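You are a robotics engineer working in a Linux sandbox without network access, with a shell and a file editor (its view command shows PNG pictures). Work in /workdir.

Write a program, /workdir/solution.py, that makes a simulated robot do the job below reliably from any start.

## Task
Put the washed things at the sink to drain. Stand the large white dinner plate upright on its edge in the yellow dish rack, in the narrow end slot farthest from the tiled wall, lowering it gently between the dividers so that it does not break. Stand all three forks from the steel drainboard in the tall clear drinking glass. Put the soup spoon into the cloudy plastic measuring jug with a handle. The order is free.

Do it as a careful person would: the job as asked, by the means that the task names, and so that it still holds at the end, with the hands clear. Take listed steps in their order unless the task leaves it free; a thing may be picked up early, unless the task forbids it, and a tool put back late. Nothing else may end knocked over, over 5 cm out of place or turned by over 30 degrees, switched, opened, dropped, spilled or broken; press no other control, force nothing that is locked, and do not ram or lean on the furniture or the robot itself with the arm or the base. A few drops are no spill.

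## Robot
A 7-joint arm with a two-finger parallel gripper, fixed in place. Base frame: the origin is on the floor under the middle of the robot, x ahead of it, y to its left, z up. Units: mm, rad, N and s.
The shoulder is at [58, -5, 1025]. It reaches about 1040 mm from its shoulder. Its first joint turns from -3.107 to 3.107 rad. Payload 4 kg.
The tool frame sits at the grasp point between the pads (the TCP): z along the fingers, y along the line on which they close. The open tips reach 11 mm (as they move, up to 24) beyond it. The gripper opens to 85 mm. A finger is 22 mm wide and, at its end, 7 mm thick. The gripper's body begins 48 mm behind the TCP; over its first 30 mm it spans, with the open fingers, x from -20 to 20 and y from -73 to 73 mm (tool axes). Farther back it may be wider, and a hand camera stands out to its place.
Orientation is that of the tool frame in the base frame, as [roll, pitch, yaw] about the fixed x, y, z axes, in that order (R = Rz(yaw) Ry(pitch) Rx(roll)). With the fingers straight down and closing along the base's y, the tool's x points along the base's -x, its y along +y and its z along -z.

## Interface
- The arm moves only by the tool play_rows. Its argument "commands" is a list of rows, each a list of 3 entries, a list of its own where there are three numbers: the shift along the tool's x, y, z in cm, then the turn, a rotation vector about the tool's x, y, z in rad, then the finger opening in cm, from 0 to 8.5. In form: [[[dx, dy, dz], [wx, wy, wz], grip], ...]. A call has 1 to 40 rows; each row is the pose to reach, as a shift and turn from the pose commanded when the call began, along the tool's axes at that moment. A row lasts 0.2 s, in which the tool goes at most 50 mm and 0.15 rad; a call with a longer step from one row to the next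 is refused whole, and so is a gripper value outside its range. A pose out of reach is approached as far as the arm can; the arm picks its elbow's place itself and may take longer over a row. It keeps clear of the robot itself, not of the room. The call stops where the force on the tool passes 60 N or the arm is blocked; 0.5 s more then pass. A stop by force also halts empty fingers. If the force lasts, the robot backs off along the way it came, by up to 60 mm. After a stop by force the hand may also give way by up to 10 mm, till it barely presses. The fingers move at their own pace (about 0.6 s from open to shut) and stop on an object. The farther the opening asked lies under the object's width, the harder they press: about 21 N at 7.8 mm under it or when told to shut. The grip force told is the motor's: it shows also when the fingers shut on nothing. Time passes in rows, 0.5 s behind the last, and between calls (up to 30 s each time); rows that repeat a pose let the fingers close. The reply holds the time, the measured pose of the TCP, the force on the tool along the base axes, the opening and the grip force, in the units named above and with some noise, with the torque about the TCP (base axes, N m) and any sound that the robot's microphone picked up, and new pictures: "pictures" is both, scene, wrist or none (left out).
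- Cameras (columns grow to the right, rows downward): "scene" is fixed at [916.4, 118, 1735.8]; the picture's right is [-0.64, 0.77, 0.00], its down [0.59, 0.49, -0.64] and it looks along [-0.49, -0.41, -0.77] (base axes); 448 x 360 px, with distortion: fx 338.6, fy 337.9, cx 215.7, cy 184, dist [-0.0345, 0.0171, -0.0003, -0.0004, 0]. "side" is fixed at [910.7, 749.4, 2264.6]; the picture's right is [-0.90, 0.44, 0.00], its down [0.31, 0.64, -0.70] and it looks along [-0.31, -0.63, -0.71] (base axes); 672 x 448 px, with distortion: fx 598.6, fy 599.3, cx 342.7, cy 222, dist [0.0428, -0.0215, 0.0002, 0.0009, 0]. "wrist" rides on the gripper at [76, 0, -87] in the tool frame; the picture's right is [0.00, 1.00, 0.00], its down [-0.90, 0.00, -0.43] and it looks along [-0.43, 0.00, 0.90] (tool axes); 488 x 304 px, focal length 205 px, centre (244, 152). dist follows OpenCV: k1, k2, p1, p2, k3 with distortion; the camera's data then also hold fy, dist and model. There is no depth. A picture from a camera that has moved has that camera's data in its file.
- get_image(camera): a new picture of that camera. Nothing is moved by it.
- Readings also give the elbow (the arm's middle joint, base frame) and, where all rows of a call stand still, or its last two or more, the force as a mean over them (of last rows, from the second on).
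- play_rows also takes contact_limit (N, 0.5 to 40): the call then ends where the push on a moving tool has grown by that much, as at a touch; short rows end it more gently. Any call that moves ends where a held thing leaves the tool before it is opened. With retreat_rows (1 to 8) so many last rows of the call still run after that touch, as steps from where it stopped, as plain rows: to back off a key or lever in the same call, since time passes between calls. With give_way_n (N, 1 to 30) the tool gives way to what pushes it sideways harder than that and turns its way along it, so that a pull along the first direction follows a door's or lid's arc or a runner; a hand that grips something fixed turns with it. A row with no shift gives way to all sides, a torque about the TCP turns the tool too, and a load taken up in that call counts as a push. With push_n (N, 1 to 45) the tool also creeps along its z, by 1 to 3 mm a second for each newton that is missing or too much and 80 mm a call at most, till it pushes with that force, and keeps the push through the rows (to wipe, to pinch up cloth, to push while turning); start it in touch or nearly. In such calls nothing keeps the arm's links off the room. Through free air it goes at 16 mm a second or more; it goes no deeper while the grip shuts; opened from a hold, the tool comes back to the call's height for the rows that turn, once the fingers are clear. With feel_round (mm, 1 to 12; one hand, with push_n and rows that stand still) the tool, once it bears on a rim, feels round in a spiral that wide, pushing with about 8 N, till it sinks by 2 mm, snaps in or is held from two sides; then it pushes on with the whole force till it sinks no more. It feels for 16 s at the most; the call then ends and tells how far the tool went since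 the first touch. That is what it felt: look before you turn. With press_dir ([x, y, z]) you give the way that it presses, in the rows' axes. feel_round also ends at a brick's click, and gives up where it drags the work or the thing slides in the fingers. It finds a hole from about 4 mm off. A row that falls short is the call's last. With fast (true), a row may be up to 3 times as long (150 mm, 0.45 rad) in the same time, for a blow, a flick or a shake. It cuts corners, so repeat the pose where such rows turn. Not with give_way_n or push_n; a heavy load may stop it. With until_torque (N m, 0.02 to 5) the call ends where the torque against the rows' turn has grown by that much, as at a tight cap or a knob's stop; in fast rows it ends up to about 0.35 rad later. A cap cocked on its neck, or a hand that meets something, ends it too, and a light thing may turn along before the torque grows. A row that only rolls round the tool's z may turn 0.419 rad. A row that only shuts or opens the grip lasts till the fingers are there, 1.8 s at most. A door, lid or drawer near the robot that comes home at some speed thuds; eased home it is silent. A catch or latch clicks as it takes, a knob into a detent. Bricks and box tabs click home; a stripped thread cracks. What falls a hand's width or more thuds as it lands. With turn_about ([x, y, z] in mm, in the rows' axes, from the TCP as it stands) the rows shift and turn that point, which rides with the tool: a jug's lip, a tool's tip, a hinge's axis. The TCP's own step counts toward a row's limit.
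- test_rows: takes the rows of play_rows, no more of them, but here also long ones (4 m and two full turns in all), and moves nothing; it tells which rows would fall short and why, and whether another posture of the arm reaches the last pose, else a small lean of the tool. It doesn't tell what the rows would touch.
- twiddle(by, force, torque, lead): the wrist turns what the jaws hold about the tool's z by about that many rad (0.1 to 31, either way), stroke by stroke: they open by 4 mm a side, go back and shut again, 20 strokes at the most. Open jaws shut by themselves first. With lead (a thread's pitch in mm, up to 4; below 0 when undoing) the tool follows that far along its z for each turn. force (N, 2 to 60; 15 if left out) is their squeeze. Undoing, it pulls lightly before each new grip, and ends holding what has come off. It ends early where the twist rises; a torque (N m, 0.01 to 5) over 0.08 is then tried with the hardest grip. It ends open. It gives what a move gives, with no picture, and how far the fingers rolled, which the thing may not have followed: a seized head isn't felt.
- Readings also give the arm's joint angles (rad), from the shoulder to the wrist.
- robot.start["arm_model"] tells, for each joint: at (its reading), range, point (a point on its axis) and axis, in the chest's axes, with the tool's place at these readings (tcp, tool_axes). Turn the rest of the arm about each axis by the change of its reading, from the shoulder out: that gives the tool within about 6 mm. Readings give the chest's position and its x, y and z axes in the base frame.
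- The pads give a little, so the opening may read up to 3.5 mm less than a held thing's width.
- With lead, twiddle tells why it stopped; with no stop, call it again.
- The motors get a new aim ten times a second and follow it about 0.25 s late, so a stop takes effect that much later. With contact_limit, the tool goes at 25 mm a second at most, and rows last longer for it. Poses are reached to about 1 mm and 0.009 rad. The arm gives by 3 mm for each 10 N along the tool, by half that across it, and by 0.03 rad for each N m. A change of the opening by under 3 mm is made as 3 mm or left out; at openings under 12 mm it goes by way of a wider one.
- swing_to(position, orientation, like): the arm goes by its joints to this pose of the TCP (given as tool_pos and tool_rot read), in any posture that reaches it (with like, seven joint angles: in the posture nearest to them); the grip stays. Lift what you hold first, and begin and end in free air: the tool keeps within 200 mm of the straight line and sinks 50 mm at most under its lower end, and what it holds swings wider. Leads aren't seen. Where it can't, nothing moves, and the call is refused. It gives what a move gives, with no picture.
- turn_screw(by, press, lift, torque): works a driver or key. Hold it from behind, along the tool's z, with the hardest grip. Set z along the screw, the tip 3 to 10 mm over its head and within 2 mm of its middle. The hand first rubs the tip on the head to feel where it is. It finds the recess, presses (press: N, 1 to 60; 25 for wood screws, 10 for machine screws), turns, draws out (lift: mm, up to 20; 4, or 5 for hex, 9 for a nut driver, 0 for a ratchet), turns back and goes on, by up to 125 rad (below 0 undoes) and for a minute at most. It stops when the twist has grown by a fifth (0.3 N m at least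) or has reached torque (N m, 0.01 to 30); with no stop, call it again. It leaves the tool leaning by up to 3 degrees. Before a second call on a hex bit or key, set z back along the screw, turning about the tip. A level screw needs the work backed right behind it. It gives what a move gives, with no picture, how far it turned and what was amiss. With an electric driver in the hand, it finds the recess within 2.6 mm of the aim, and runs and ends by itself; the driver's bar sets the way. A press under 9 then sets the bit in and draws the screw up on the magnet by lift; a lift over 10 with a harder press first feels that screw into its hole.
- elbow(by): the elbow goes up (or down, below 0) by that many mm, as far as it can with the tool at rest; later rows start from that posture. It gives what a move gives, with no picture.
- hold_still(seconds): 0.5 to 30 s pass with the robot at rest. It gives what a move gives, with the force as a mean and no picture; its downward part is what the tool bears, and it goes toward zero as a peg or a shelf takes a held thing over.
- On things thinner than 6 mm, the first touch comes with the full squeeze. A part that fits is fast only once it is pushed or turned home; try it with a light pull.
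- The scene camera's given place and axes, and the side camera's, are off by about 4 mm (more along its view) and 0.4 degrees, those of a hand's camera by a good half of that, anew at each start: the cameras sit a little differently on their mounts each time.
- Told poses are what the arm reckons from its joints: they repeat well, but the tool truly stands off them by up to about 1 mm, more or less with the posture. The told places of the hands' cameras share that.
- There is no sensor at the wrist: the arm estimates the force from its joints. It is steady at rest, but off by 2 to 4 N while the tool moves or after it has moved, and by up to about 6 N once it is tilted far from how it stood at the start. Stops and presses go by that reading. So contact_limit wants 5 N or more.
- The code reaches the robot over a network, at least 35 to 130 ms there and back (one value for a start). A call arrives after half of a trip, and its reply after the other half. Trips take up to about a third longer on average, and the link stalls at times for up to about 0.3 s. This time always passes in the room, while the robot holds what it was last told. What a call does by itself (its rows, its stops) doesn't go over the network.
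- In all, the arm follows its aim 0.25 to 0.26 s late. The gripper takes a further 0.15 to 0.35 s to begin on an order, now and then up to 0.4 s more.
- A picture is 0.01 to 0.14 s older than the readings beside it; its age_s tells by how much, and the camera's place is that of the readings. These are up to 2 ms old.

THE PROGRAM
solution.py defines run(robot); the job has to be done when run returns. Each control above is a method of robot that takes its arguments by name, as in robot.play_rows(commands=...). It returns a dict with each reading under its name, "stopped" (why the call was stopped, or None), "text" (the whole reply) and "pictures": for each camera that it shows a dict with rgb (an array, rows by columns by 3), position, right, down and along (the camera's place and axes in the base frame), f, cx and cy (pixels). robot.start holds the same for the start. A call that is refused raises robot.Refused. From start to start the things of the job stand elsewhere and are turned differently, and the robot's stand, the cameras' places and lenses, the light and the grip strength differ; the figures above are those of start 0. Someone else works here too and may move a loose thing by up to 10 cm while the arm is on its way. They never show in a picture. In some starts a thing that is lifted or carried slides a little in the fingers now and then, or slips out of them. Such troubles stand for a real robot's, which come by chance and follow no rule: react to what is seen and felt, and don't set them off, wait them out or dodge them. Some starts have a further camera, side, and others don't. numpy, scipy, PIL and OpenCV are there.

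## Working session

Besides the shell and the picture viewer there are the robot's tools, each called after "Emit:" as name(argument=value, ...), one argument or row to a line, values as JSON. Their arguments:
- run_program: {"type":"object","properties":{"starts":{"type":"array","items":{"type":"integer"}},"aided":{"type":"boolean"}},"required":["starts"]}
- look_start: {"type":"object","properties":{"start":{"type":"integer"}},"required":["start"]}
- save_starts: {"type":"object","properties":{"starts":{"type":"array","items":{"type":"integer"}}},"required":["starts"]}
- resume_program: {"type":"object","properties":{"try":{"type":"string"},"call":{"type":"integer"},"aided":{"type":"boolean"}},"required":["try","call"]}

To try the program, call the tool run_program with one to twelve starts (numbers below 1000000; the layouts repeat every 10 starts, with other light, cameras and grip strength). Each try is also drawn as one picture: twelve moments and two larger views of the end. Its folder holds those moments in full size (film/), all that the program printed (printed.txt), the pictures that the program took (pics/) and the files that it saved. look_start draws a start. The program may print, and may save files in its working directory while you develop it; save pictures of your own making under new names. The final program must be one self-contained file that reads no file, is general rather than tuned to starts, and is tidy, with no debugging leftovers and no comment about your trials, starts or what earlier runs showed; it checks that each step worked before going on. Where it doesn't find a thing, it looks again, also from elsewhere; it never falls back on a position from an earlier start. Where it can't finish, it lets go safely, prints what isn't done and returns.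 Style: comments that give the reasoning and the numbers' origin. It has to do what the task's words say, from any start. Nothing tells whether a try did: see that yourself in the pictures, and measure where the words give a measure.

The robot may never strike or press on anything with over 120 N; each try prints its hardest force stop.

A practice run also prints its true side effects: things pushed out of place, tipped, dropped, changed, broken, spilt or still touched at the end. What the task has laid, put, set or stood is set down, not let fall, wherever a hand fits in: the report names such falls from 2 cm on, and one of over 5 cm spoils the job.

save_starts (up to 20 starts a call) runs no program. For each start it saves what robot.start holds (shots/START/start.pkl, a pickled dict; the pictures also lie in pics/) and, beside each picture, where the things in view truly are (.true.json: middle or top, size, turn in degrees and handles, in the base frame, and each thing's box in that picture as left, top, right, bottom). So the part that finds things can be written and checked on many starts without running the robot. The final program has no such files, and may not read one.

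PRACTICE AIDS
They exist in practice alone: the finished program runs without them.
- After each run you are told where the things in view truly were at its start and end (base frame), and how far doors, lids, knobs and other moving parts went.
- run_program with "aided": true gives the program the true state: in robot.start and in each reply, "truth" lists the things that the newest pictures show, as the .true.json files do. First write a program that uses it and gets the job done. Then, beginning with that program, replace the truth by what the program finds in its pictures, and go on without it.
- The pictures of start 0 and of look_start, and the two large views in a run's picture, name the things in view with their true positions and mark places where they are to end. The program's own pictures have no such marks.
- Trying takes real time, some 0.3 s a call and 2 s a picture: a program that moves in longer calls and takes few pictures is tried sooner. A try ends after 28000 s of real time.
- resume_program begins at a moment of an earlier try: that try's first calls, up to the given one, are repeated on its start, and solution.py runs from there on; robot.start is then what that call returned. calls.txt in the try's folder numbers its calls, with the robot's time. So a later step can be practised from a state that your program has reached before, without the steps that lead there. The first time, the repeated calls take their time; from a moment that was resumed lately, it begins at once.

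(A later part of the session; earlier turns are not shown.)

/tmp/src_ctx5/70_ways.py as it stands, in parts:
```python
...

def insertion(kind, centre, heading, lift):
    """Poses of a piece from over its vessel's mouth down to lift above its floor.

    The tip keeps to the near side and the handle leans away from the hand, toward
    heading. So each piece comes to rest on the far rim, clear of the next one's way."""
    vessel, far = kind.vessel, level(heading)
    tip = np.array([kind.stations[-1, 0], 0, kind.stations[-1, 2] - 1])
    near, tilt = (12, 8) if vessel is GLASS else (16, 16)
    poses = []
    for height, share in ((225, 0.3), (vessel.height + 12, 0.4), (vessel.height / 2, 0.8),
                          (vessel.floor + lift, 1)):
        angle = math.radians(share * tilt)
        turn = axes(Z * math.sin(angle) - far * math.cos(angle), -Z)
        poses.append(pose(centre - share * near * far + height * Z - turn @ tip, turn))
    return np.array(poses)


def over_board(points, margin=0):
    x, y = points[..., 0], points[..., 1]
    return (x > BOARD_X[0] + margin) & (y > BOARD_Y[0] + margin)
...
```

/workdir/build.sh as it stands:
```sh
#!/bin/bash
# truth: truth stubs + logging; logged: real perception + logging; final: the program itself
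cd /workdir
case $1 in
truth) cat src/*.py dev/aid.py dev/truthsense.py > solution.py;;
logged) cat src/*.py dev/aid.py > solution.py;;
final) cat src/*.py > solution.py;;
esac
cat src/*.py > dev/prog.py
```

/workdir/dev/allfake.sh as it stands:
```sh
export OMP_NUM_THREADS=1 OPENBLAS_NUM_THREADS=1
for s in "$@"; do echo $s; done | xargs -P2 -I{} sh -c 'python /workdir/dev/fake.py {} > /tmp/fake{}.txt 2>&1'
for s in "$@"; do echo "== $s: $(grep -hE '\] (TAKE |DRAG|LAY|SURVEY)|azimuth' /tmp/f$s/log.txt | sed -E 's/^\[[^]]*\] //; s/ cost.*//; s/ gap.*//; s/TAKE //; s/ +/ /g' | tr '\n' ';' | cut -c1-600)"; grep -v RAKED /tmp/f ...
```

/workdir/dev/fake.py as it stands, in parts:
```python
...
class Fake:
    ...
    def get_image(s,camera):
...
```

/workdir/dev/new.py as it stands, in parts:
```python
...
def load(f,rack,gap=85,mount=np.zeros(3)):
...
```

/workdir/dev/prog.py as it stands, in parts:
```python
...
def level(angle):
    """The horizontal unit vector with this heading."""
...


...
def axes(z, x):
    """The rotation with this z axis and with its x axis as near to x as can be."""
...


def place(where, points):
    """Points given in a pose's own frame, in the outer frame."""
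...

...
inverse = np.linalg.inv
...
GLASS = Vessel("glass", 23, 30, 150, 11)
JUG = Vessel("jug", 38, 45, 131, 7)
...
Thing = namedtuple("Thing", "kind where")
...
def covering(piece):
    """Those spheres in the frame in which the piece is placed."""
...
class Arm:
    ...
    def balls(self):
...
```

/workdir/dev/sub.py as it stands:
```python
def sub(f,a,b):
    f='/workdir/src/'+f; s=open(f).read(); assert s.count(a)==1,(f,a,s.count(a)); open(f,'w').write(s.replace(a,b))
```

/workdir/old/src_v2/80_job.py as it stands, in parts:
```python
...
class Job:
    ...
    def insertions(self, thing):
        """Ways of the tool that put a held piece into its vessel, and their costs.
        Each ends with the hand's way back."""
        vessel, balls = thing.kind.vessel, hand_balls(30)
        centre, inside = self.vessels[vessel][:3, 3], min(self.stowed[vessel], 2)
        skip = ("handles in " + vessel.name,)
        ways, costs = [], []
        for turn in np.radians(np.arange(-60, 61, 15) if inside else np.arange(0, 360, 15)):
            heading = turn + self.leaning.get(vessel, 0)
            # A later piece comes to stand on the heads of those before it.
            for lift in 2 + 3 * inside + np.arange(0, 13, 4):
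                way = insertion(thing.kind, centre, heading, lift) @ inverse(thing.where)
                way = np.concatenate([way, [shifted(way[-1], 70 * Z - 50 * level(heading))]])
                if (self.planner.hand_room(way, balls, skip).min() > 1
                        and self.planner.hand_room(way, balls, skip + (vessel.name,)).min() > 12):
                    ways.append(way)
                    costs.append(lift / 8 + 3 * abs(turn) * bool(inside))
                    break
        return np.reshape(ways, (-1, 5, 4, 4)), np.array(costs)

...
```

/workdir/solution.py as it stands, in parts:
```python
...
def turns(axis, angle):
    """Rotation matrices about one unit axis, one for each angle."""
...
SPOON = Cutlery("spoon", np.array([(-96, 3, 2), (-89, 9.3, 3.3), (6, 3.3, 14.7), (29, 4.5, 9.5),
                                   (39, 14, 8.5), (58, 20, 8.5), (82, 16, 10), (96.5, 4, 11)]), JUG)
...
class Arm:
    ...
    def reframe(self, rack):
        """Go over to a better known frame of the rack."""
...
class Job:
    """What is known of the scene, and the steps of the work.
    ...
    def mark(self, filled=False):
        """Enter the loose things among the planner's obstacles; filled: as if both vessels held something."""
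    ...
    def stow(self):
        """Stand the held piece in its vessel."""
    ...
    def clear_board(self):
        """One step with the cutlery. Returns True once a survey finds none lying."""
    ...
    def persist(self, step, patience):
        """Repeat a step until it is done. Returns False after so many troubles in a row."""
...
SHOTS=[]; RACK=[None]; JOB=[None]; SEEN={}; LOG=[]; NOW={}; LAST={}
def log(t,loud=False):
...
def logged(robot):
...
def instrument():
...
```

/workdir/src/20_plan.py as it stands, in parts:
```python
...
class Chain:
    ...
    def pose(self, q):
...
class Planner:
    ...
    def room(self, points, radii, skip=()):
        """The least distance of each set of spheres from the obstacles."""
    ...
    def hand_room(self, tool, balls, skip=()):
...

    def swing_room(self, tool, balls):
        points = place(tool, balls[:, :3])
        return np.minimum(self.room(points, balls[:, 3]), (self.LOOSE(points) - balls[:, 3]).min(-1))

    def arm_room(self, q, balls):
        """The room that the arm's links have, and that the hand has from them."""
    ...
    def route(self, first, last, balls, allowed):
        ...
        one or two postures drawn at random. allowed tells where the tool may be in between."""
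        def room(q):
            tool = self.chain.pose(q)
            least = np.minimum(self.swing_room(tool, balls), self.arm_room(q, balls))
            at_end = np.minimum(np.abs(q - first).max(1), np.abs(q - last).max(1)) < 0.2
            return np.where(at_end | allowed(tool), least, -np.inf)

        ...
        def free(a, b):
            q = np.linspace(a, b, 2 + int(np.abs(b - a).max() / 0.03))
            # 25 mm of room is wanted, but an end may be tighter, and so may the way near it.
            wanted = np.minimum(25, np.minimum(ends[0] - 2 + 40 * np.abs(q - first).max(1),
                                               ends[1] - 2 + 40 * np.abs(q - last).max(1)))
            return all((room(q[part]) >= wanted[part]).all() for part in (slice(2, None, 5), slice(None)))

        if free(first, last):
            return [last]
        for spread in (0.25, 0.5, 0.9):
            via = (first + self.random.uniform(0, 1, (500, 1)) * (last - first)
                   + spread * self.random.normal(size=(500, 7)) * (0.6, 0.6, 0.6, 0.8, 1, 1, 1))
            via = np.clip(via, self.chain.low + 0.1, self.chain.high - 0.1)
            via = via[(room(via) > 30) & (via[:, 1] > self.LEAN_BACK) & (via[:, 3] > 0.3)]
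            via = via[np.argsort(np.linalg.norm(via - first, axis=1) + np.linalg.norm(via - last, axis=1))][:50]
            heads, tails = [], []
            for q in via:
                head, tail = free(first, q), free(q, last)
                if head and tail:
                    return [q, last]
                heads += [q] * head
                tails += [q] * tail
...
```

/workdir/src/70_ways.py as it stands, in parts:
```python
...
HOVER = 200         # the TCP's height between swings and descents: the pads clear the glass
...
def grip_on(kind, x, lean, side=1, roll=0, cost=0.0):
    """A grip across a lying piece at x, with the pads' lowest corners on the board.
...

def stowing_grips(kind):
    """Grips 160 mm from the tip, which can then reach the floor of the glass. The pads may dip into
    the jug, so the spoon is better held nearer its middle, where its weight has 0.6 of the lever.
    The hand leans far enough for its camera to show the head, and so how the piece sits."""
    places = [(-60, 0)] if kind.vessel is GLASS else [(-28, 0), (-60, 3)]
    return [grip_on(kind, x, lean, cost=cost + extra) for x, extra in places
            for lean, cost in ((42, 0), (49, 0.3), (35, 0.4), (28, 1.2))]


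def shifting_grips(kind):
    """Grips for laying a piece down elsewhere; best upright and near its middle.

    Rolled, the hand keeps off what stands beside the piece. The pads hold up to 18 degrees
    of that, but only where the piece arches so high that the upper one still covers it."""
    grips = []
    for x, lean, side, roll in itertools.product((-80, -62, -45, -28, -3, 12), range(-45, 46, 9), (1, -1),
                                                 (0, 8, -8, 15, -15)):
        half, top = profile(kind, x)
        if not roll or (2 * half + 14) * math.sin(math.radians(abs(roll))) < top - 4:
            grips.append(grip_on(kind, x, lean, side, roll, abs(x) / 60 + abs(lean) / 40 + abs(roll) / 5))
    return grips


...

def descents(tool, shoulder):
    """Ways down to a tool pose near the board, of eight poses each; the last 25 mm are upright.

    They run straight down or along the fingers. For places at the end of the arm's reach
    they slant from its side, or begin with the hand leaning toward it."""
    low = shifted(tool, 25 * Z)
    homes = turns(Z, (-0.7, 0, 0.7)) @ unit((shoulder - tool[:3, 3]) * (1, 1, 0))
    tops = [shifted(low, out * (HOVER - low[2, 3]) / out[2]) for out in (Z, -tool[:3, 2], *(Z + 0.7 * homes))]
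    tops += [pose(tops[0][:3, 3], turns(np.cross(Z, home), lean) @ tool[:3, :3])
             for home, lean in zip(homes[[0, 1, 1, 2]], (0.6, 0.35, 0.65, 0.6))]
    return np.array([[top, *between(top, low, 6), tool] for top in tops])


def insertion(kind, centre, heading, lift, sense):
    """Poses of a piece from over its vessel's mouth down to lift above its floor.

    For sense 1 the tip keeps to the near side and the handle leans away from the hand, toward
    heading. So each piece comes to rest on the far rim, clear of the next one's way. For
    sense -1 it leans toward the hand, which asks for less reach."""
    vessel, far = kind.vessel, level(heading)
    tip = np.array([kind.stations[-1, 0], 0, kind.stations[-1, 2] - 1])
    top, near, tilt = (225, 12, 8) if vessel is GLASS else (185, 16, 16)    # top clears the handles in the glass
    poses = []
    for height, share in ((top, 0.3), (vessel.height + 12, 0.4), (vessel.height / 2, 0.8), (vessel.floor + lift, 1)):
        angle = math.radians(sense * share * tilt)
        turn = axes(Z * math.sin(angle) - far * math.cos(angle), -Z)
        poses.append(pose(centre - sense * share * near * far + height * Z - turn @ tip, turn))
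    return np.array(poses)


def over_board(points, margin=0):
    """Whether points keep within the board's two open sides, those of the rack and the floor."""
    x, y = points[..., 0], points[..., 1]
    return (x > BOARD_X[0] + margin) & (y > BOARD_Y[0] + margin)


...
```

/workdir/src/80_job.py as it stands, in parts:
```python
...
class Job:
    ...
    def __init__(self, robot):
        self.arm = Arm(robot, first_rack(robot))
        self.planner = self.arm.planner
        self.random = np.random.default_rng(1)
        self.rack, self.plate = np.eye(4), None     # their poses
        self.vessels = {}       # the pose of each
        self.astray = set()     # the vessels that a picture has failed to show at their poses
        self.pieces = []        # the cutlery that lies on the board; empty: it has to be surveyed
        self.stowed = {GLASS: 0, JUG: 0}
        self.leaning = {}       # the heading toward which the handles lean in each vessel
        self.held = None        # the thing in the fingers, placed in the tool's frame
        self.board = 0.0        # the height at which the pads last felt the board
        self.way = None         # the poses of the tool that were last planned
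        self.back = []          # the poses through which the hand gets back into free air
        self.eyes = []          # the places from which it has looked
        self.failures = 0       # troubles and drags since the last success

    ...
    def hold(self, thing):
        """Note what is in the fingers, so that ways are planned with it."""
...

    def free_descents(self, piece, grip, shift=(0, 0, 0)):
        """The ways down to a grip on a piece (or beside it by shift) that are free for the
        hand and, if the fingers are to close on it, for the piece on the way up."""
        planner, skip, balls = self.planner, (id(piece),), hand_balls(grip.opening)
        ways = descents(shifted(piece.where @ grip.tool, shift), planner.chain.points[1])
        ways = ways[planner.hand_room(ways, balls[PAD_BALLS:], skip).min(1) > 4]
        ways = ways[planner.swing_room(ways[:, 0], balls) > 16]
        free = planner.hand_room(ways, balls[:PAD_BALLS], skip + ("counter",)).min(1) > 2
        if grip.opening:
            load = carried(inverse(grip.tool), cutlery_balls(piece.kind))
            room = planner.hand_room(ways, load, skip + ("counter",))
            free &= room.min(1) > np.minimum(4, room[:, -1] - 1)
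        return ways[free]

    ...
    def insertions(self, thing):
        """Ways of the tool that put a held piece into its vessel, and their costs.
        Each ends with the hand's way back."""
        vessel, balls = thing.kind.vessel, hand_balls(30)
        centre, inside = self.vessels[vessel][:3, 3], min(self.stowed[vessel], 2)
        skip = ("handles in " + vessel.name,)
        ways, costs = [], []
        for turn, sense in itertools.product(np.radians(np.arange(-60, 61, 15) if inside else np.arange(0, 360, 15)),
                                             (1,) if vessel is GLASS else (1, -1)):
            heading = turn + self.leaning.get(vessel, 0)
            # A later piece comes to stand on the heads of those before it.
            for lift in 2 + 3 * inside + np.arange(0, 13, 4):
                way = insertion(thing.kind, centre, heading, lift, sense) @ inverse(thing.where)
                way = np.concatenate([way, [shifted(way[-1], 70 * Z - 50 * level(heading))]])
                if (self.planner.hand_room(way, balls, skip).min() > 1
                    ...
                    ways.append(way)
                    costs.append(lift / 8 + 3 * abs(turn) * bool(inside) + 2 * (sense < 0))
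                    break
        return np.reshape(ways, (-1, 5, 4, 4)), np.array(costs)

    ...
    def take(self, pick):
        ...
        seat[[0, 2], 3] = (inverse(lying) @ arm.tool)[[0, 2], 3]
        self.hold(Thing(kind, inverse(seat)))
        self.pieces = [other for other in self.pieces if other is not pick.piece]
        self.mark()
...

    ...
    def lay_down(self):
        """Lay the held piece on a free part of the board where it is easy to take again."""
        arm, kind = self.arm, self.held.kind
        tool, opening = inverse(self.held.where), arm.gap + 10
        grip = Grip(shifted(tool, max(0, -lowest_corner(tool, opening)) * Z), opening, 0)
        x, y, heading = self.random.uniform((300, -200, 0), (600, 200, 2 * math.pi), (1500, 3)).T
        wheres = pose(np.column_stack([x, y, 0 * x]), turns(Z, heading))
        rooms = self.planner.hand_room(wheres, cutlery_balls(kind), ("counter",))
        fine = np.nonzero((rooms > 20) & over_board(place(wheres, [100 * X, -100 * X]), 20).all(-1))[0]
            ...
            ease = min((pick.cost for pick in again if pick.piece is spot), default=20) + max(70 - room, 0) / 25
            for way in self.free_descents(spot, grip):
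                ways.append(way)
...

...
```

```bash
cd /workdir && python - <<'E'
import sys; sys.path.insert(0,'dev')
from sub import sub
s=open('src/70_ways.py').read()
a=s.index('def insertion('); b=s.index('def over_board')
s=s[:a]+'''def insertion(kind, centre, heading, lift):
    """Poses of a piece from over its vessel's mouth down to lift above its floor.

    The tip keeps to the near side and the handle leans away from the hand, toward
    heading. So each piece comes to rest on the far rim, clear of the next one's way."""
    vessel, far = kind.vessel, level(heading)
    tip = np.array([kind.stations[-1, 0], 0, kind.stations[-1, 2] - 1])
    # The way into the glass begins above the handles that stand out of it.
    top, near, tilt = (225, 12, 8) if vessel is GLASS else (185, 16, 16)
    poses = []
    for height, share in ((top, 0.3), (vessel.height + 12, 0.4), (vessel.height / 2, 0.8),
                          (vessel.floor + lift, 1)):
        angle = math.radians(share * tilt)
        turn = axes(Z * math.sin(angle) - far * math.cos(angle), -Z)
        poses.append(pose(centre - share * near * far + height * Z - turn @ tip, turn))
    return np.array(poses)


'''+s[b:]
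a=s.index('def stowing_grips('); b=s.index('def shifting_grips')
s=s[:a]+'''def stowing_grips(kind):
    """Grips 160 mm from the tip, which can then reach the floor of the glass. The hand
    leans far enough for its camera to show the head, and so how the piece sits.

    The pads may dip into the jug, so the spoon is better held nearer its middle: its weight
    then has 0.6 of the lever, and the hand leans less, which spares reach at the jug."""
    grips = [(-60, 42, 0), (-60, 49, 0.3), (-60, 35, 0.4), (-60, 28, 1.2)]
    if kind.vessel is JUG:
        grips = [(-28, 35, 0), (-28, 28, 0), (-28, 42, 0.5)] + [(x, lean, cost + 4) for x, lean, cost in grips]
    return [grip_on(kind, x, lean, cost=cost) for x, lean, cost in grips]


'''+s[b:]
open('src/70_ways.py','w').write(s)
sub('80_job.py','''        for turn, sense in itertools.product(np.radians(np.arange(-60, 61, 15) if inside else np.arange(0, 360, 15)),
                                             (1,) if vessel is GLASS else (1, -1)):
''','''        for turn in np.radians(np.arange(-60, 61, 15) if inside else np.arange(0, 360, 15)):
''')
sub('80_job.py',"heading, lift, sense)","heading, lift)")
sub('80_job.py'," + 2 * (sense < 0))",")")
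# a hanging head: descents from higher up, seat as taken
sub('70_ways.py','''def descents(tool, shoulder):
    """Ways down to a tool pose near the board, of eight poses each; the last 25 mm are upright.
''','''def descents(tool, shoulder, hover):
    """Ways from the height hover to a tool pose near the board, of eight poses each; the last 25 mm are upright.
''')
sub('70_ways.py',"out * (HOVER - low[2, 3])","out * (hover - low[2, 3])")
sub('80_job.py',"def free_descents(self, piece, grip, shift=(0, 0, 0)):","def free_descents(self, piece, grip, shift=(0, 0, 0), hover=HOVER):")
sub('80_job.py',"shift), planner.chain.points[1])","shift), planner.chain.points[1], hover)")
sub('80_job.py',"""        self.held = None        # the thing in the fingers, placed in the tool's frame
""","""        self.held = None        # the thing in the fingers, placed in the tool's frame
        self.taken = None       # the same as it sat when the fingers closed on it
""")
sub('80_job.py',"""        self.hold(Thing(kind, inverse(seat)))
""","""        self.taken = Thing(kind, inverse(seat))
        self.hold(self.taken)
""")
sub('80_job.py','''        """Lay the held piece on a free part of the board where it is easy to take again."""
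        arm, kind = self.arm, self.held.kind
        tool, opening = inverse(self.held.where), arm.gap + 10
''','''        """Lay the held piece on a free part of the board where it is easy to take again.

        If its head has sagged, the hand comes from so much higher, and the board turns it back."""
        arm, kind = self.arm, self.held.kind
        tool, opening = inverse(self.taken.where), arm.gap + 10
        sag = np.linalg.norm(arm.load - covering(self.taken), axis=1).max()
''')
sub('80_job.py',"for way in self.free_descents(spot, grip):","for way in self.free_descents(spot, grip, hover=HOVER + sag):")
sub('20_plan.py','''    def swing_room(self, tool, balls):
        points = place(tool, balls[:, :3])
        return np.minimum(self.room(points, balls[:, 3]), (self.LOOSE(points) - balls[:, 3]).min(-1))
''','''    def headroom(self, tool, balls):
        return (self.LOOSE(place(tool, balls[:, :3])) - balls[:, 3]).min(-1)

    def swing_room(self, tool, balls):
        return np.minimum(self.hand_room(tool, balls), self.headroom(tool, balls))
''')
sub('20_plan.py','''        def room(q):
            tool = self.chain.pose(q)
            least = np.minimum(self.swing_room(tool, balls), self.arm_room(q, balls))
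            at_end''','''        def room(q):
            """From the obstacles, and over the loose things: a lack of the one is no excuse for the other."""
            tool = self.chain.pose(q)
            least = [np.minimum(self.hand_room(tool, balls), self.arm_room(q, balls)), self.headroom(tool, balls)]
            at_end''')
sub('20_plan.py','''            wanted = np.minimum(25, np.minimum(ends[0] - 2 + 40 * np.abs(q - first).max(1),
                                               ends[1] - 2 + 40 * np.abs(q - last).max(1)))
            return all((room(q[part]) >= wanted[part]).all() for part in (slice(2, None, 5), slice(None)))
''','''            wanted = np.minimum(25, np.minimum(ends[:, :1] - 2 + 40 * np.abs(q - first).max(1),
                                               ends[:, 1:] - 2 + 40 * np.abs(q - last).max(1)))
            return all((room(q[part]) >= wanted[:, part]).all() for part in (slice(2, None, 5), slice(None)))
''')
sub('20_plan.py',"via[(room(via) > 30) &","via[(room(via) > 30).all(0) &")
E
diff -r old/src_v2 src; awk 'length>120' src/*.py
```

```text
diff -r old/src_v2/20_plan.py src/20_plan.py
92,93c92,93
< def drum(where, radius, low, high):
<     """A cylinder about a pose's z axis."""
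---
> def drum(where, radius, low, high, bore=-np.inf):
>     """A cylinder about a pose's z axis, hollow within the radius bore."""
96c96,97
<         out = np.hypot(own[..., 0], own[..., 1]) - radius
---
>         out = np.hypot(own[..., 0], own[..., 1])
>         out = np.maximum(out - radius, bore - out)
165a167,169
>     def headroom(self, tool, balls):
>         return (self.LOOSE(place(tool, balls[:, :3])) - balls[:, 3]).min(-1)
> 
167,168c171
<         points = place(tool, balls[:, :3])
<         return np.minimum(self.room(points, balls[:, 3]), (self.LOOSE(points) - balls[:, 3]).min(-1))
---
>         return np.minimum(self.hand_room(tool, balls), self.headroom(tool, balls))
210a214
>             """From the obstacles, and over the loose things: a lack of the one is no excuse for the other."""
212c216
<             least = np.minimum(self.swing_room(tool, balls), self.arm_room(q, balls))
---
>             least = [np.minimum(self.hand_room(tool, balls), self.arm_room(q, balls)), self.headroom(tool, balls)]
221,223c225,227
<             wanted = np.minimum(25, np.minimum(ends[0] - 2 + 40 * np.abs(q - first).max(1),
<                                                ends[1] - 2 + 40 * np.abs(q - last).max(1)))
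<             return all((room(q[part]) >= wanted[part]).all() for part in (slice(2, None, 5), slice(None)))
---
>             wanted = np.minimum(25, np.minimum(ends[:, :1] - 2 + 40 * np.abs(q - first).max(1),
>                                                ends[:, 1:] - 2 + 40 * np.abs(q - last).max(1)))
>             return all((room(q[part]) >= wanted[:, part]).all() for part in (slice(2, None, 5), slice(None)))
231c235
<             via = via[(room(via) > 30) & (via[:, 1] > self.LEAN_BACK) & (via[:, 3] > 0.3)]
---
>             via = via[(room(via) > 30).all(0) & (via[:, 1] > self.LEAN_BACK) & (via[:, 3] > 0.3)]
diff -r old/src_v2/60_find.py src/60_find.py
164,167c164,169
<     Between the pads it can slide and turn in their plane. A picture tells a turn from a
<     slide toward the camera but poorly, so each slide costs a little: 3 mm a twentieth of
<     a good score. That leaves a fork's tip uncertain by 2 mm. The plate is seen nearly
<     edge on, which shows only how it is tilted; that is also what matters in the slot."""
---
>     Between the pads it can slide and turn in their plane. A handle tapers, so the pads hold
>     it at their rear edge, and in a weak grip the head swings down about that by up to 0.7 rad.
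>     A picture tells a turn from a slide toward the camera but poorly, so each slide costs a
>     little: 4 mm a twentieth of a good score. That leaves a fork's tip uncertain by 2 mm. The
>     plate is seen nearly edge on, which shows only how it is tilted; that is also what matters
>     in the slot."""
170c172
<         pads, searches = pose(12 * Z, thing.where[:3, :3]), [((0, 0, 0.8, 0.012, 0.012, 0), 13)]
---
>         pivot, droops, searches = pose(12 * Z, thing.where[:3, :3]), [0], [((0, 0, 0.8, 0.012, 0.012, 0), 13)]
172,173c174,176
<         pads, searches = pose(12 * Z), [((1.2, 0, 1.2, 0, 0.02, 0), 17), ((0.8, 0.6, 0.8, 0.012, 0.008, 0.012), 5)]
<     own = inverse(pads) @ thing.where
---
>         pivot, droops = pose((-11, 0, 16)), [0, -0.3, -0.6]
>         searches = [((1.2, 0, 1.2, 0, 0.02, 0), 17), ((0.8, 0.6, 0.8, 0.012, 0.008, 0.012), 5)]
>     own = inverse(pivot) @ thing.where
176,177c179,180
<         slide = ((wheres[..., :3, 3] - 12 * Z) ** 2).sum(-1)
<         return support([view], SHAPES[thing.kind.name], wheres @ own) - 0.003 * slide
---
>         slide = np.linalg.norm(wheres[..., :3, 3] - pivot[:3, 3], axis=-1)
>         return support([view], SHAPES[thing.kind.name], wheres @ own) - 0.007 * slide
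179,181c182,187
<     for steps, count in searches:
<         pads, best = climb(score, pads, steps, count)
<     return Thing(thing.kind, pads @ own), best
---
>     fits = []
>     for where in pivot @ pose(turn=turns(Y, droops)):
>         for steps, count in searches:
>             where, best = climb(score, where, steps, count)
>         fits.append((Thing(thing.kind, where @ own), best))
>     return max(fits, key=lambda found: found[1])
diff -r old/src_v2/70_ways.py src/70_ways.py
35,36c35,42
<     leans far enough for its camera to show the head, and so how the piece sits."""
<     return [grip_on(kind, -60, lean, cost=cost) for lean, cost in ((42, 0), (49, 0.3), (35, 0.4), (28, 1.2))]
---
>     leans far enough for its camera to show the head, and so how the piece sits.
> 
>     The pads may dip into the jug, so the spoon is better held nearer its middle: its weight
>     then has 0.6 of the lever, and the hand leans less, which spares reach at the jug."""
>     grips = [(-60, 42, 0), (-60, 49, 0.3), (-60, 35, 0.4), (-60, 28, 1.2)]
>     if kind.vessel is JUG:
>         grips = [(-28, 35, 0), (-28, 28, 0), (-28, 42, 0.5)] + [(x, lean, cost + 4) for x, lean, cost in grips]
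>     return [grip_on(kind, x, lean, cost=cost) for x, lean, cost in grips]
78,79c84,85
< def descents(tool, shoulder):
<     """Ways down to a tool pose near the board, of eight poses each; the last 25 mm are upright.
---
> def descents(tool, shoulder, hover):
>     """Ways from the height hover to a tool pose near the board, of eight poses each; the last 25 mm are upright.
85c91
<     tops = [shifted(low, out * (HOVER - low[2, 3]) / out[2]) for out in (Z, -tool[:3, 2], *(Z + 0.7 * homes))]
---
>     tops = [shifted(low, out * (hover - low[2, 3]) / out[2]) for out in (Z, -tool[:3, 2], *(Z + 0.7 * homes))]
98c104,105
<     near, tilt = (12, 8) if vessel is GLASS else (16, 16)
---
>     # The way into the glass begins above the handles that stand out of it.
>     top, near, tilt = (225, 12, 8) if vessel is GLASS else (185, 16, 16)
100c107
<     for height, share in ((225, 0.3), (vessel.height + 12, 0.4), (vessel.height / 2, 0.8),
---
>     for height, share in ((top, 0.3), (vessel.height + 12, 0.4), (vessel.height / 2, 0.8),
diff -r old/src_v2/80_job.py src/80_job.py
25a26
>         self.taken = None       # the same as it sat when the fingers closed on it
38c39
<             obstacles[vessel.name] = [drum(where, vessel.mouth + 4, 0, vessel.height)]
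---
>             obstacles[vessel.name] = [drum(where, vessel.mouth + 4, 0, vessel.height, vessel.foot)]
228c229
<     def free_descents(self, piece, grip, shift=(0, 0, 0)):
---
>     def free_descents(self, piece, grip, shift=(0, 0, 0), hover=HOVER):
232c233
<         ways = descents(shifted(piece.where @ grip.tool, shift), planner.chain.points[1])
---
>         ways = descents(shifted(piece.where @ grip.tool, shift), planner.chain.points[1], hover)
369c370,371
<         self.hold(Thing(kind, inverse(seat)))
---
>         self.taken = Thing(kind, inverse(seat))
>         self.hold(self.taken)
388c390,392
<         """Lay the held piece on a free part of the board where it is easy to take again."""
---
>         """Lay the held piece on a free part of the board where it is easy to take again.
> 
>         If its head has sagged, the hand comes from so much higher, and the board turns it back."""
390c394,395
<         tool, opening = inverse(self.held.where), arm.gap + 10
---
>         tool, opening = inverse(self.taken.where), arm.gap + 10
>         sag = np.linalg.norm(arm.load - covering(self.taken), axis=1).max()
402c407
<             for way in self.free_descents(spot, grip):
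---
>             for way in self.free_descents(spot, grip, hover=HOVER + sag):
```

```bash
cd /workdir && ls shots/7/start.pkl && cat > dev/res117.py <<'E'

# ---- resume of 024_start117: three forks are in the glass
def run(robot):
    np.set_printoptions(suppress=True,linewidth=200)
    print('START',robot.start.get('text','')[:900])
    old=pickle.load(open('/workdir/shots/7/start.pkl','rb')); r=robot.get_image(camera='scene')
    start={**old,**robot.start,'pictures':r['pictures'],'truth':r['truth']}
    instrument(); robot=logged(robot); type(robot).start=start; RACK[0]=pose((655,-191,850),turns(Z,math.radians(-135)))
    try:
        job=JOB[0]=Job(robot); arm=job.arm; arm.reframe(RACK[0]); arm.mount=np.array([-1.76,-1.05,2.07]); job.plate=pose((109,-28,109))
        job.stowed[GLASS]=3; B=inverse(RACK[0])
        job.vessels[GLASS]=pose((B@pose((352,-343,850)))[:3,3]); job.vessels[JUG]=B@pose(np.array((534,-557,850))+27.5*level(math.radians(-153)),turns(Z,math.radians(27)))
        job.mark(); resumed(job)
    except Exception: log(traceback.format_exc(),True)
    finally:
        log(f'END pictures {len(SHOTS)}',True)
        pickle.dump([dict(p,rgb=None,png=cv2.imencode('.png',p['rgb'],[16,1])[1]) for p in SHOTS[:130]],open('shots.pkl','wb')); open('log.txt','w').write('\n'.join(LOG)+'\n')
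def holding(job):
    arm=job.arm; log(f'joints {arm.joints} tool {arm.tool[:3].round(2).tolist()} gap {arm.gap}',True)
    if arm.gap>1:
        arm.opening=0; job.taken=Thing(SPOON,inverse(grip_on(SPOON,-60,42).tool)); job.hold(job.taken)
        def first():
            job.stow(); return True
        job.persist(first,1)
    job.persist(lambda: job.stowed[JUG]==1 or job.clear_board(),5)
E
./build.sh truth; bash dev/allfake.sh 7 2 2>&1 | tail; ./build.sh logged; cat dev/res117.py >> solution.py; echo "def resumed(job): holding(job)" >> solution.py
```

```text
shots/7/start.pkl
== 7: SURVEY;fork [536. 83.] 69deg at x -54 lean 42 roll 0 slant 0.0;fork [338. 16.] -149deg at x -3 lean 0 roll 0 slant 0.0;LAY_DOWN;fork [429. 43.] 3deg at x -55 lean 35 roll 0 slant 0.0;fork [ 477. -129.] 0deg at x -4 lean 9 roll 0 slant 0.1;LAY_DOWN;fork [521. -44.] -45deg at x -55 lean 35 roll 0 slant 0.3;spoon [ 474. -193.] 0deg at x -3 lean 0 roll 0 slant 1.0;LAY_DOWN;spoon [ 535. -106.] -39deg at x -24 lean 28 roll 0 slant 0.0;SURVEY; azimuth 227;
      1 All done.
      1 [293 t339] END pictures 73 cpu 49
== 2: SURVEY;fork [420. 161.] 56deg at x -54 lean 42 roll 0 slant 0.0;fork [ 467. -100.] 176deg at x -3 lean 0 roll 0 slant 0.0;LAY_DOWN;fork [451. 28.] 6deg at x -54 lean 42 roll 0 slant 0.0;fork [612. -96.] 87deg at x -3 lean 8 roll -8 slant 0.3;LAY_DOWN;fork [426. 25.] -17deg at x -54 lean 42 roll 0 slant 0.4;spoon [ 475. -192.] 0deg at x -3 lean 0 roll 0 slant 1.0;LAY_DOWN;spoon [476. 105.] 32deg at x -24 lean 28 roll 0 slant 0.0;SURVEY; azimuth 227;
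      1 All done.
      1 [285 t328] END pictures 73 cpu 48
```

Emit:
resume_program(
  try="024_start117",
  call=605,
  aided=true,
)

```text
start 117: the program ran to its end; ended at 1722 s after 71 calls; force stops 0; side effects: none; picture: runs/025_start117/film.png
truly, at the start (base frame, mm): dinner plate middle [558.0, -248.0, 945.0], turned -135.0 degrees; dish rack's front slot top [545.0, -80.0, 861.0], turned -135.0 degrees; fork middle [335.0, -629.0, 857.0], turned -66.0 degrees; tall glass middle [352.0, -343.0, 925.0], turned 9.0 degrees; fork middle [428.0, -440.0, 857.0], turned 76.0 degrees; fork middle [227.0, -437.0, 857.0], turned -135.0 degrees; soup spoon middle [183.0, -390.0, 857.0], turned -135.0 degrees; measuring jug middle [534.0, -557.0, 915.0], turned -153.0 degrees; dish rack middle [655.0, -191.0, 900.0], turned -135.0 degrees
truly, at the end (base frame, mm): dinner plate middle [558.0, -248.0, 945.0], turned -135.0 degrees; dish rack's front slot top [545.0, -80.0, 861.0], turned -135.0 degrees; fork middle [366.0, -338.0, 956.0], turned -150.0 degrees; tall glass middle [352.0, -343.0, 925.0], turned 8.0 degrees; fork middle [358.0, -341.0, 955.0], turned -153.0 degrees; fork middle [345.0, -347.0, 956.0], turned -153.0 degrees; soup spoon middle [532.0, -569.0, 942.0], turned -179.0 degrees; measuring jug middle [534.0, -557.0, 915.0], turned -153.0 degrees
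truly, parts that move: spray gun lever turns from 0 (shut) to 11 (open) degrees: -0 at the start, -0 to -0 on the way, -0 at the end; mixer tap lever turns from 0 (shut) to 48 (open) degrees: 0 at the start, 0 to 0 on the way, 0 at the end; dishwasher hood turns from 0 (shut) to 56 (open) degrees: -0 at the start, -0 to -0 on the way, -0 at the end; hood casing slides from 0 (shut) to 420 (open) mm: -0 at the start, -0 to -0 on the way, -0 at the end
START time: 1542.8
tool_pos: [380.1, -576.0, 1677.4]
tool_rot: [1.07, -0.632, 0.41]
contact_force: [1.7, 0.5, 0.5]
ft_torque: [0.09, 0.6, 0.03]
finger_gap: 15.6
grip_force: 21.9
joint angles: [-0.613, 0.307, 0.307, 0.838, 1.529, 0.557, -0.501]
elbow: [162.0, -78.9, 1425.0]
chest position: [-0.0, 0.2, 1024.9]
chest axes: [[1.0, 0.0, 0.0], [0.0, 1.0, 0.0], [0.0, 0.0, 1.0]]
[1 t1547] joints [-0.613  0.307  0.307  0.838  1.529  0.557 -0.501] tool [[-0.75, 0.31, 0.59, 466.69], [0.3, -0.64, 0.71, 77.64], [0.59, 0.71, 0.39, 827.4]] gap 15.6
Trouble: the arm cannot bring the spoon into the jug.
[70 t1722] END pictures 22
```

```bash
cd /workdir && cut -c1-220 runs/025_start117/log.txt; ls runs/025_start117/film
```

```text
[1 t1547] joints [-0.613  0.307  0.307  0.838  1.529  0.557 -0.501] tool [[-0.75, 0.31, 0.59, 466.69], [0.3, -0.64, 0.71, 77.64], [0.59, 0.71, 0.39, 827.4]] gap 15.6
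[1 t1547] STOW
[2 t1547]      TRUE fork [ 308. -100.  106.] yaw -15 tilt 82 z [  7. 204.]
[2 t1547]      TRUE fork [ 330. -109.  106.] yaw -18 tilt 86 z [  7. 205.]
[2 t1547]      TRUE glass [ 322. -107.   75.] yaw 143 tilt 0 z [  0. 150.]
[2 t1547]      TRUE jug [344. 173.  65.] yaw -18 tilt 0 z [  0. 130.]
[2 t1547]      TRUE plate [109. -28.  95.] yaw 0 tilt 2 z [ 76. 114.]
[2 t1547]   check_seat  0.70 spoon [504. 139. 865.] err [ 0.6  0.2 -0. ] tilt 64 slid 83 gap 15.6
[5 t1552]      TRUE rack [ 0.  0. 50.] yaw 0 tilt 0 z [  0. 100.]
[5 t1552]   locate refit_vessel 0.43 jug [346. 173.  65.] err [ 1.9 -0.6  0. ] tilt 0
[5 t1552] !! stow: the arm cannot bring the spoon into the jug
[5 t1552] LAY_DOWN
[11 t1586] SURVEY
[14 t1589]      TRUE spoon [505.  55.   7.] yaw 15 tilt 0 z [ 0. 15.]
[36 t1630]   locate refit_vessel 0.46 jug [345. 171.  65.] err [ 0.5 -2.4  0. ] tilt 0
[36 t1630]   piece 0.84 spoon [505.  54.   7.] err [-0.  -1.4  0.4] 0.7deg
[39 t1654]   locate refit_vessel 0.48 glass [ 326. -108.   75.] err [ 3.8 -0.8  0. ] tilt 0
[39 t1654] TAKE spoon [505.  54.] 16deg at x -24 lean 28 roll 0 slant 0.0 cost 1.5
[46 t1672]   check_place  0.81 spoon [506.  55.   7.] err [ 1.3 -0.6  0.4] 0.5deg
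[50 t1678]   check_place  0.79 spoon [506.  55.   7.] err [ 1.3 -0.5  0.4] 0.4deg
[52 t1684]   board -0.1 gap 13.2
[52 t1684] STOW
[53 t1684]   check_seat  0.69 spoon [505.  54. 181.] err [ 0.2 -0.2  0.1] tilt 1 slid 2 gap 13.2
[56 t1691]   locate refit_vessel 0.57 jug [346. 171.  65.] err [ 1.3 -1.8  0. ] tilt 0
[60 t1699]   check_seat  0.63 spoon [363. 172. 284.] err [-0.9  0.8 -1.1] tilt 96 slid 25 gap 12.7
[62 t1702]   check_seat  0.54 spoon [368. 167. 281.] err [-0.1 -0.4 -2. ] tilt 85 slid 0 gap 12.7
[64 t1705]   check_seat  0.54 spoon [367. 168. 241.] err [-0.4  0.2 -0.4] tilt 83 slid 2 gap 12.7
[66 t1710]   stow  0.48 jug [343. 175.  65.] err [-1.4  2.   0. ] tilt 0
[70 t1722] END pictures 22
00_0s.png
01_46s.png
02_116s.png
03_165s.png
04_286s.png
05_407s.png
06_633s.png
07_888s.png
08_1115s.png
09_1306s.png
10_1543s.png
11_1722s.png
```

View /workdir/runs/025_start117/film.png

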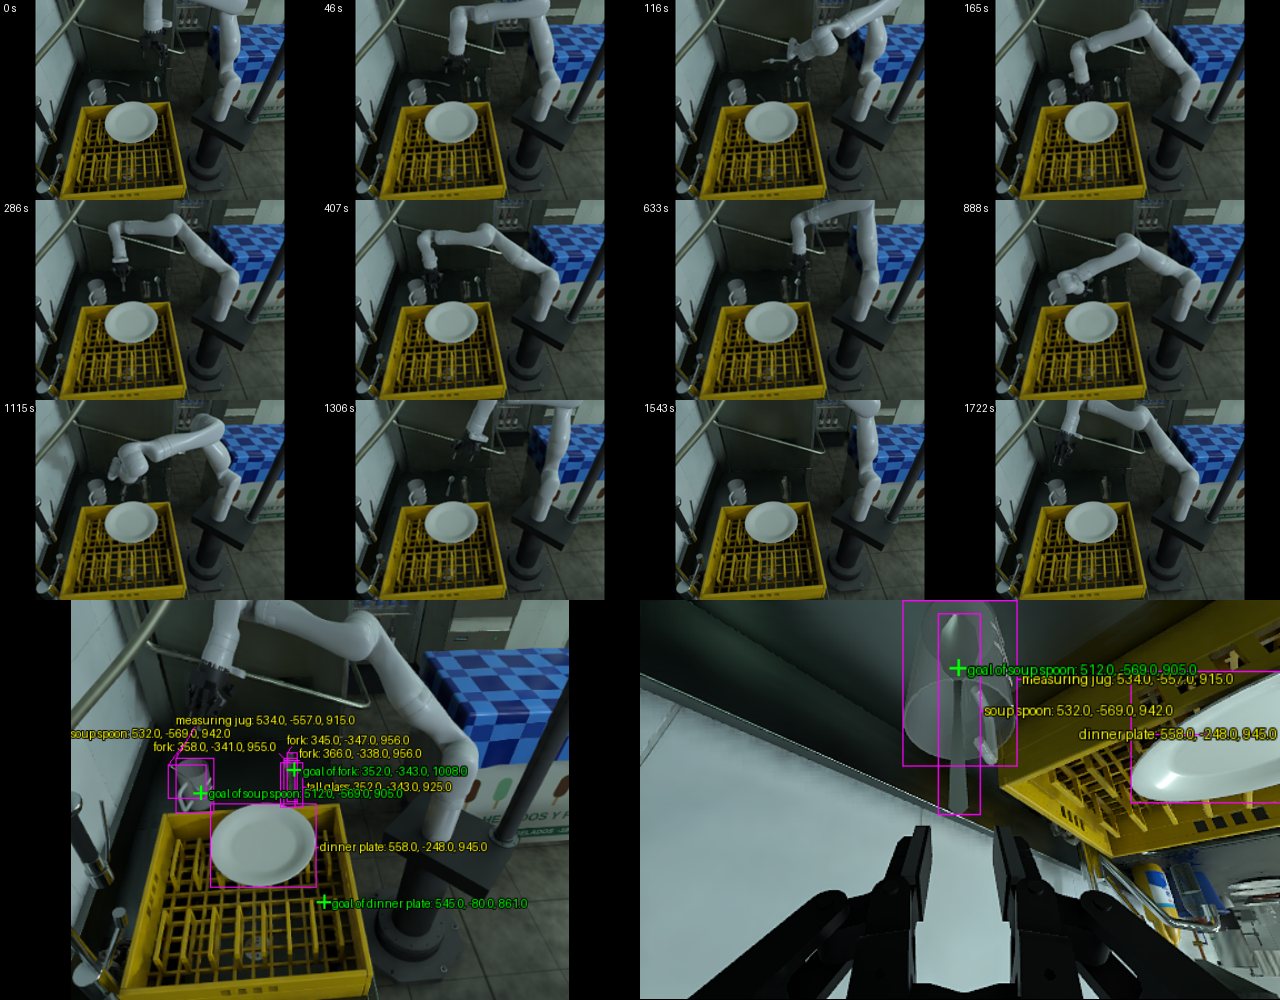

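```bash
cd /workdir && ls && cat build.sh && wc -l src/*.py
```

```text
__pycache__
build.sh
dev
layouts.py
mont.py
old
pics
runs
shots
solution.py
src
start0
t.py
t2.py
t3.py
t4.py
t5.py
viz
#!/bin/bash
# truth: truth stubs + logging; logged: real perception + logging; final: the program itself
cd /workdir
case $1 in
truth) cat src/*.py dev/aid.py dev/truthsense.py > solution.py;;
logged) cat src/*.py dev/aid.py > solution.py;;
final) cat src/*.py > solution.py;;
esac
cat src/*.py > dev/prog.py
   99 src/00_head.py
  103 src/10_sizes.py
  249 src/20_plan.py
  112 src/30_arm.py
  138 src/40_view.py
  132 src/50_fit.py
  189 src/60_find.py
  158 src/70_ways.py
  679 src/80_job.py
 1859 total
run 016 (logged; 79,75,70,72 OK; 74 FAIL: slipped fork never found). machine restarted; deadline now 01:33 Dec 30
016_74: slipped fork rests ON ITS SIDE (tilt 131) = stable pose; plan: free-roll fit when a piece is missing + topple by press/drag at head; penalise lifts that leave the board. dev/exp2.py = drop pieces rolled
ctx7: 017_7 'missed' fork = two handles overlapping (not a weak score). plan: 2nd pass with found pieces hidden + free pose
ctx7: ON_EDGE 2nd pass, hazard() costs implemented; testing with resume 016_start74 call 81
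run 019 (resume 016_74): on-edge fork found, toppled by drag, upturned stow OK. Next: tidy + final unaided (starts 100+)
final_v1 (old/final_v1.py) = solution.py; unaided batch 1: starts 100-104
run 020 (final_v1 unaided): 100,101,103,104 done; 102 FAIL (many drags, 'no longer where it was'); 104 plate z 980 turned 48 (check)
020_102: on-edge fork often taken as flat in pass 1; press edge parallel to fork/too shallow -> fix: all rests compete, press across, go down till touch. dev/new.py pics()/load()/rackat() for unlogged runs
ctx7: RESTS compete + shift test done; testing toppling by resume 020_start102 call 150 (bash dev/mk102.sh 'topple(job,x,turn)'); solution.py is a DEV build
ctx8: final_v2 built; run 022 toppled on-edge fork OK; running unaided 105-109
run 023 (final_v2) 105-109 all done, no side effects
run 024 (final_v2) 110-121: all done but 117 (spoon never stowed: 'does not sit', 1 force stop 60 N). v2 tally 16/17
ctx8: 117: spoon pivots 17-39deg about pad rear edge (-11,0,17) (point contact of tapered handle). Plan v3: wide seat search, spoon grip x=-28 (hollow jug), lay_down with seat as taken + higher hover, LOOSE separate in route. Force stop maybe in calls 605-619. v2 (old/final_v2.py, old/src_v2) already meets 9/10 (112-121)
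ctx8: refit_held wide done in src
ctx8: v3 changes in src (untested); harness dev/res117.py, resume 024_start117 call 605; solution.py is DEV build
```

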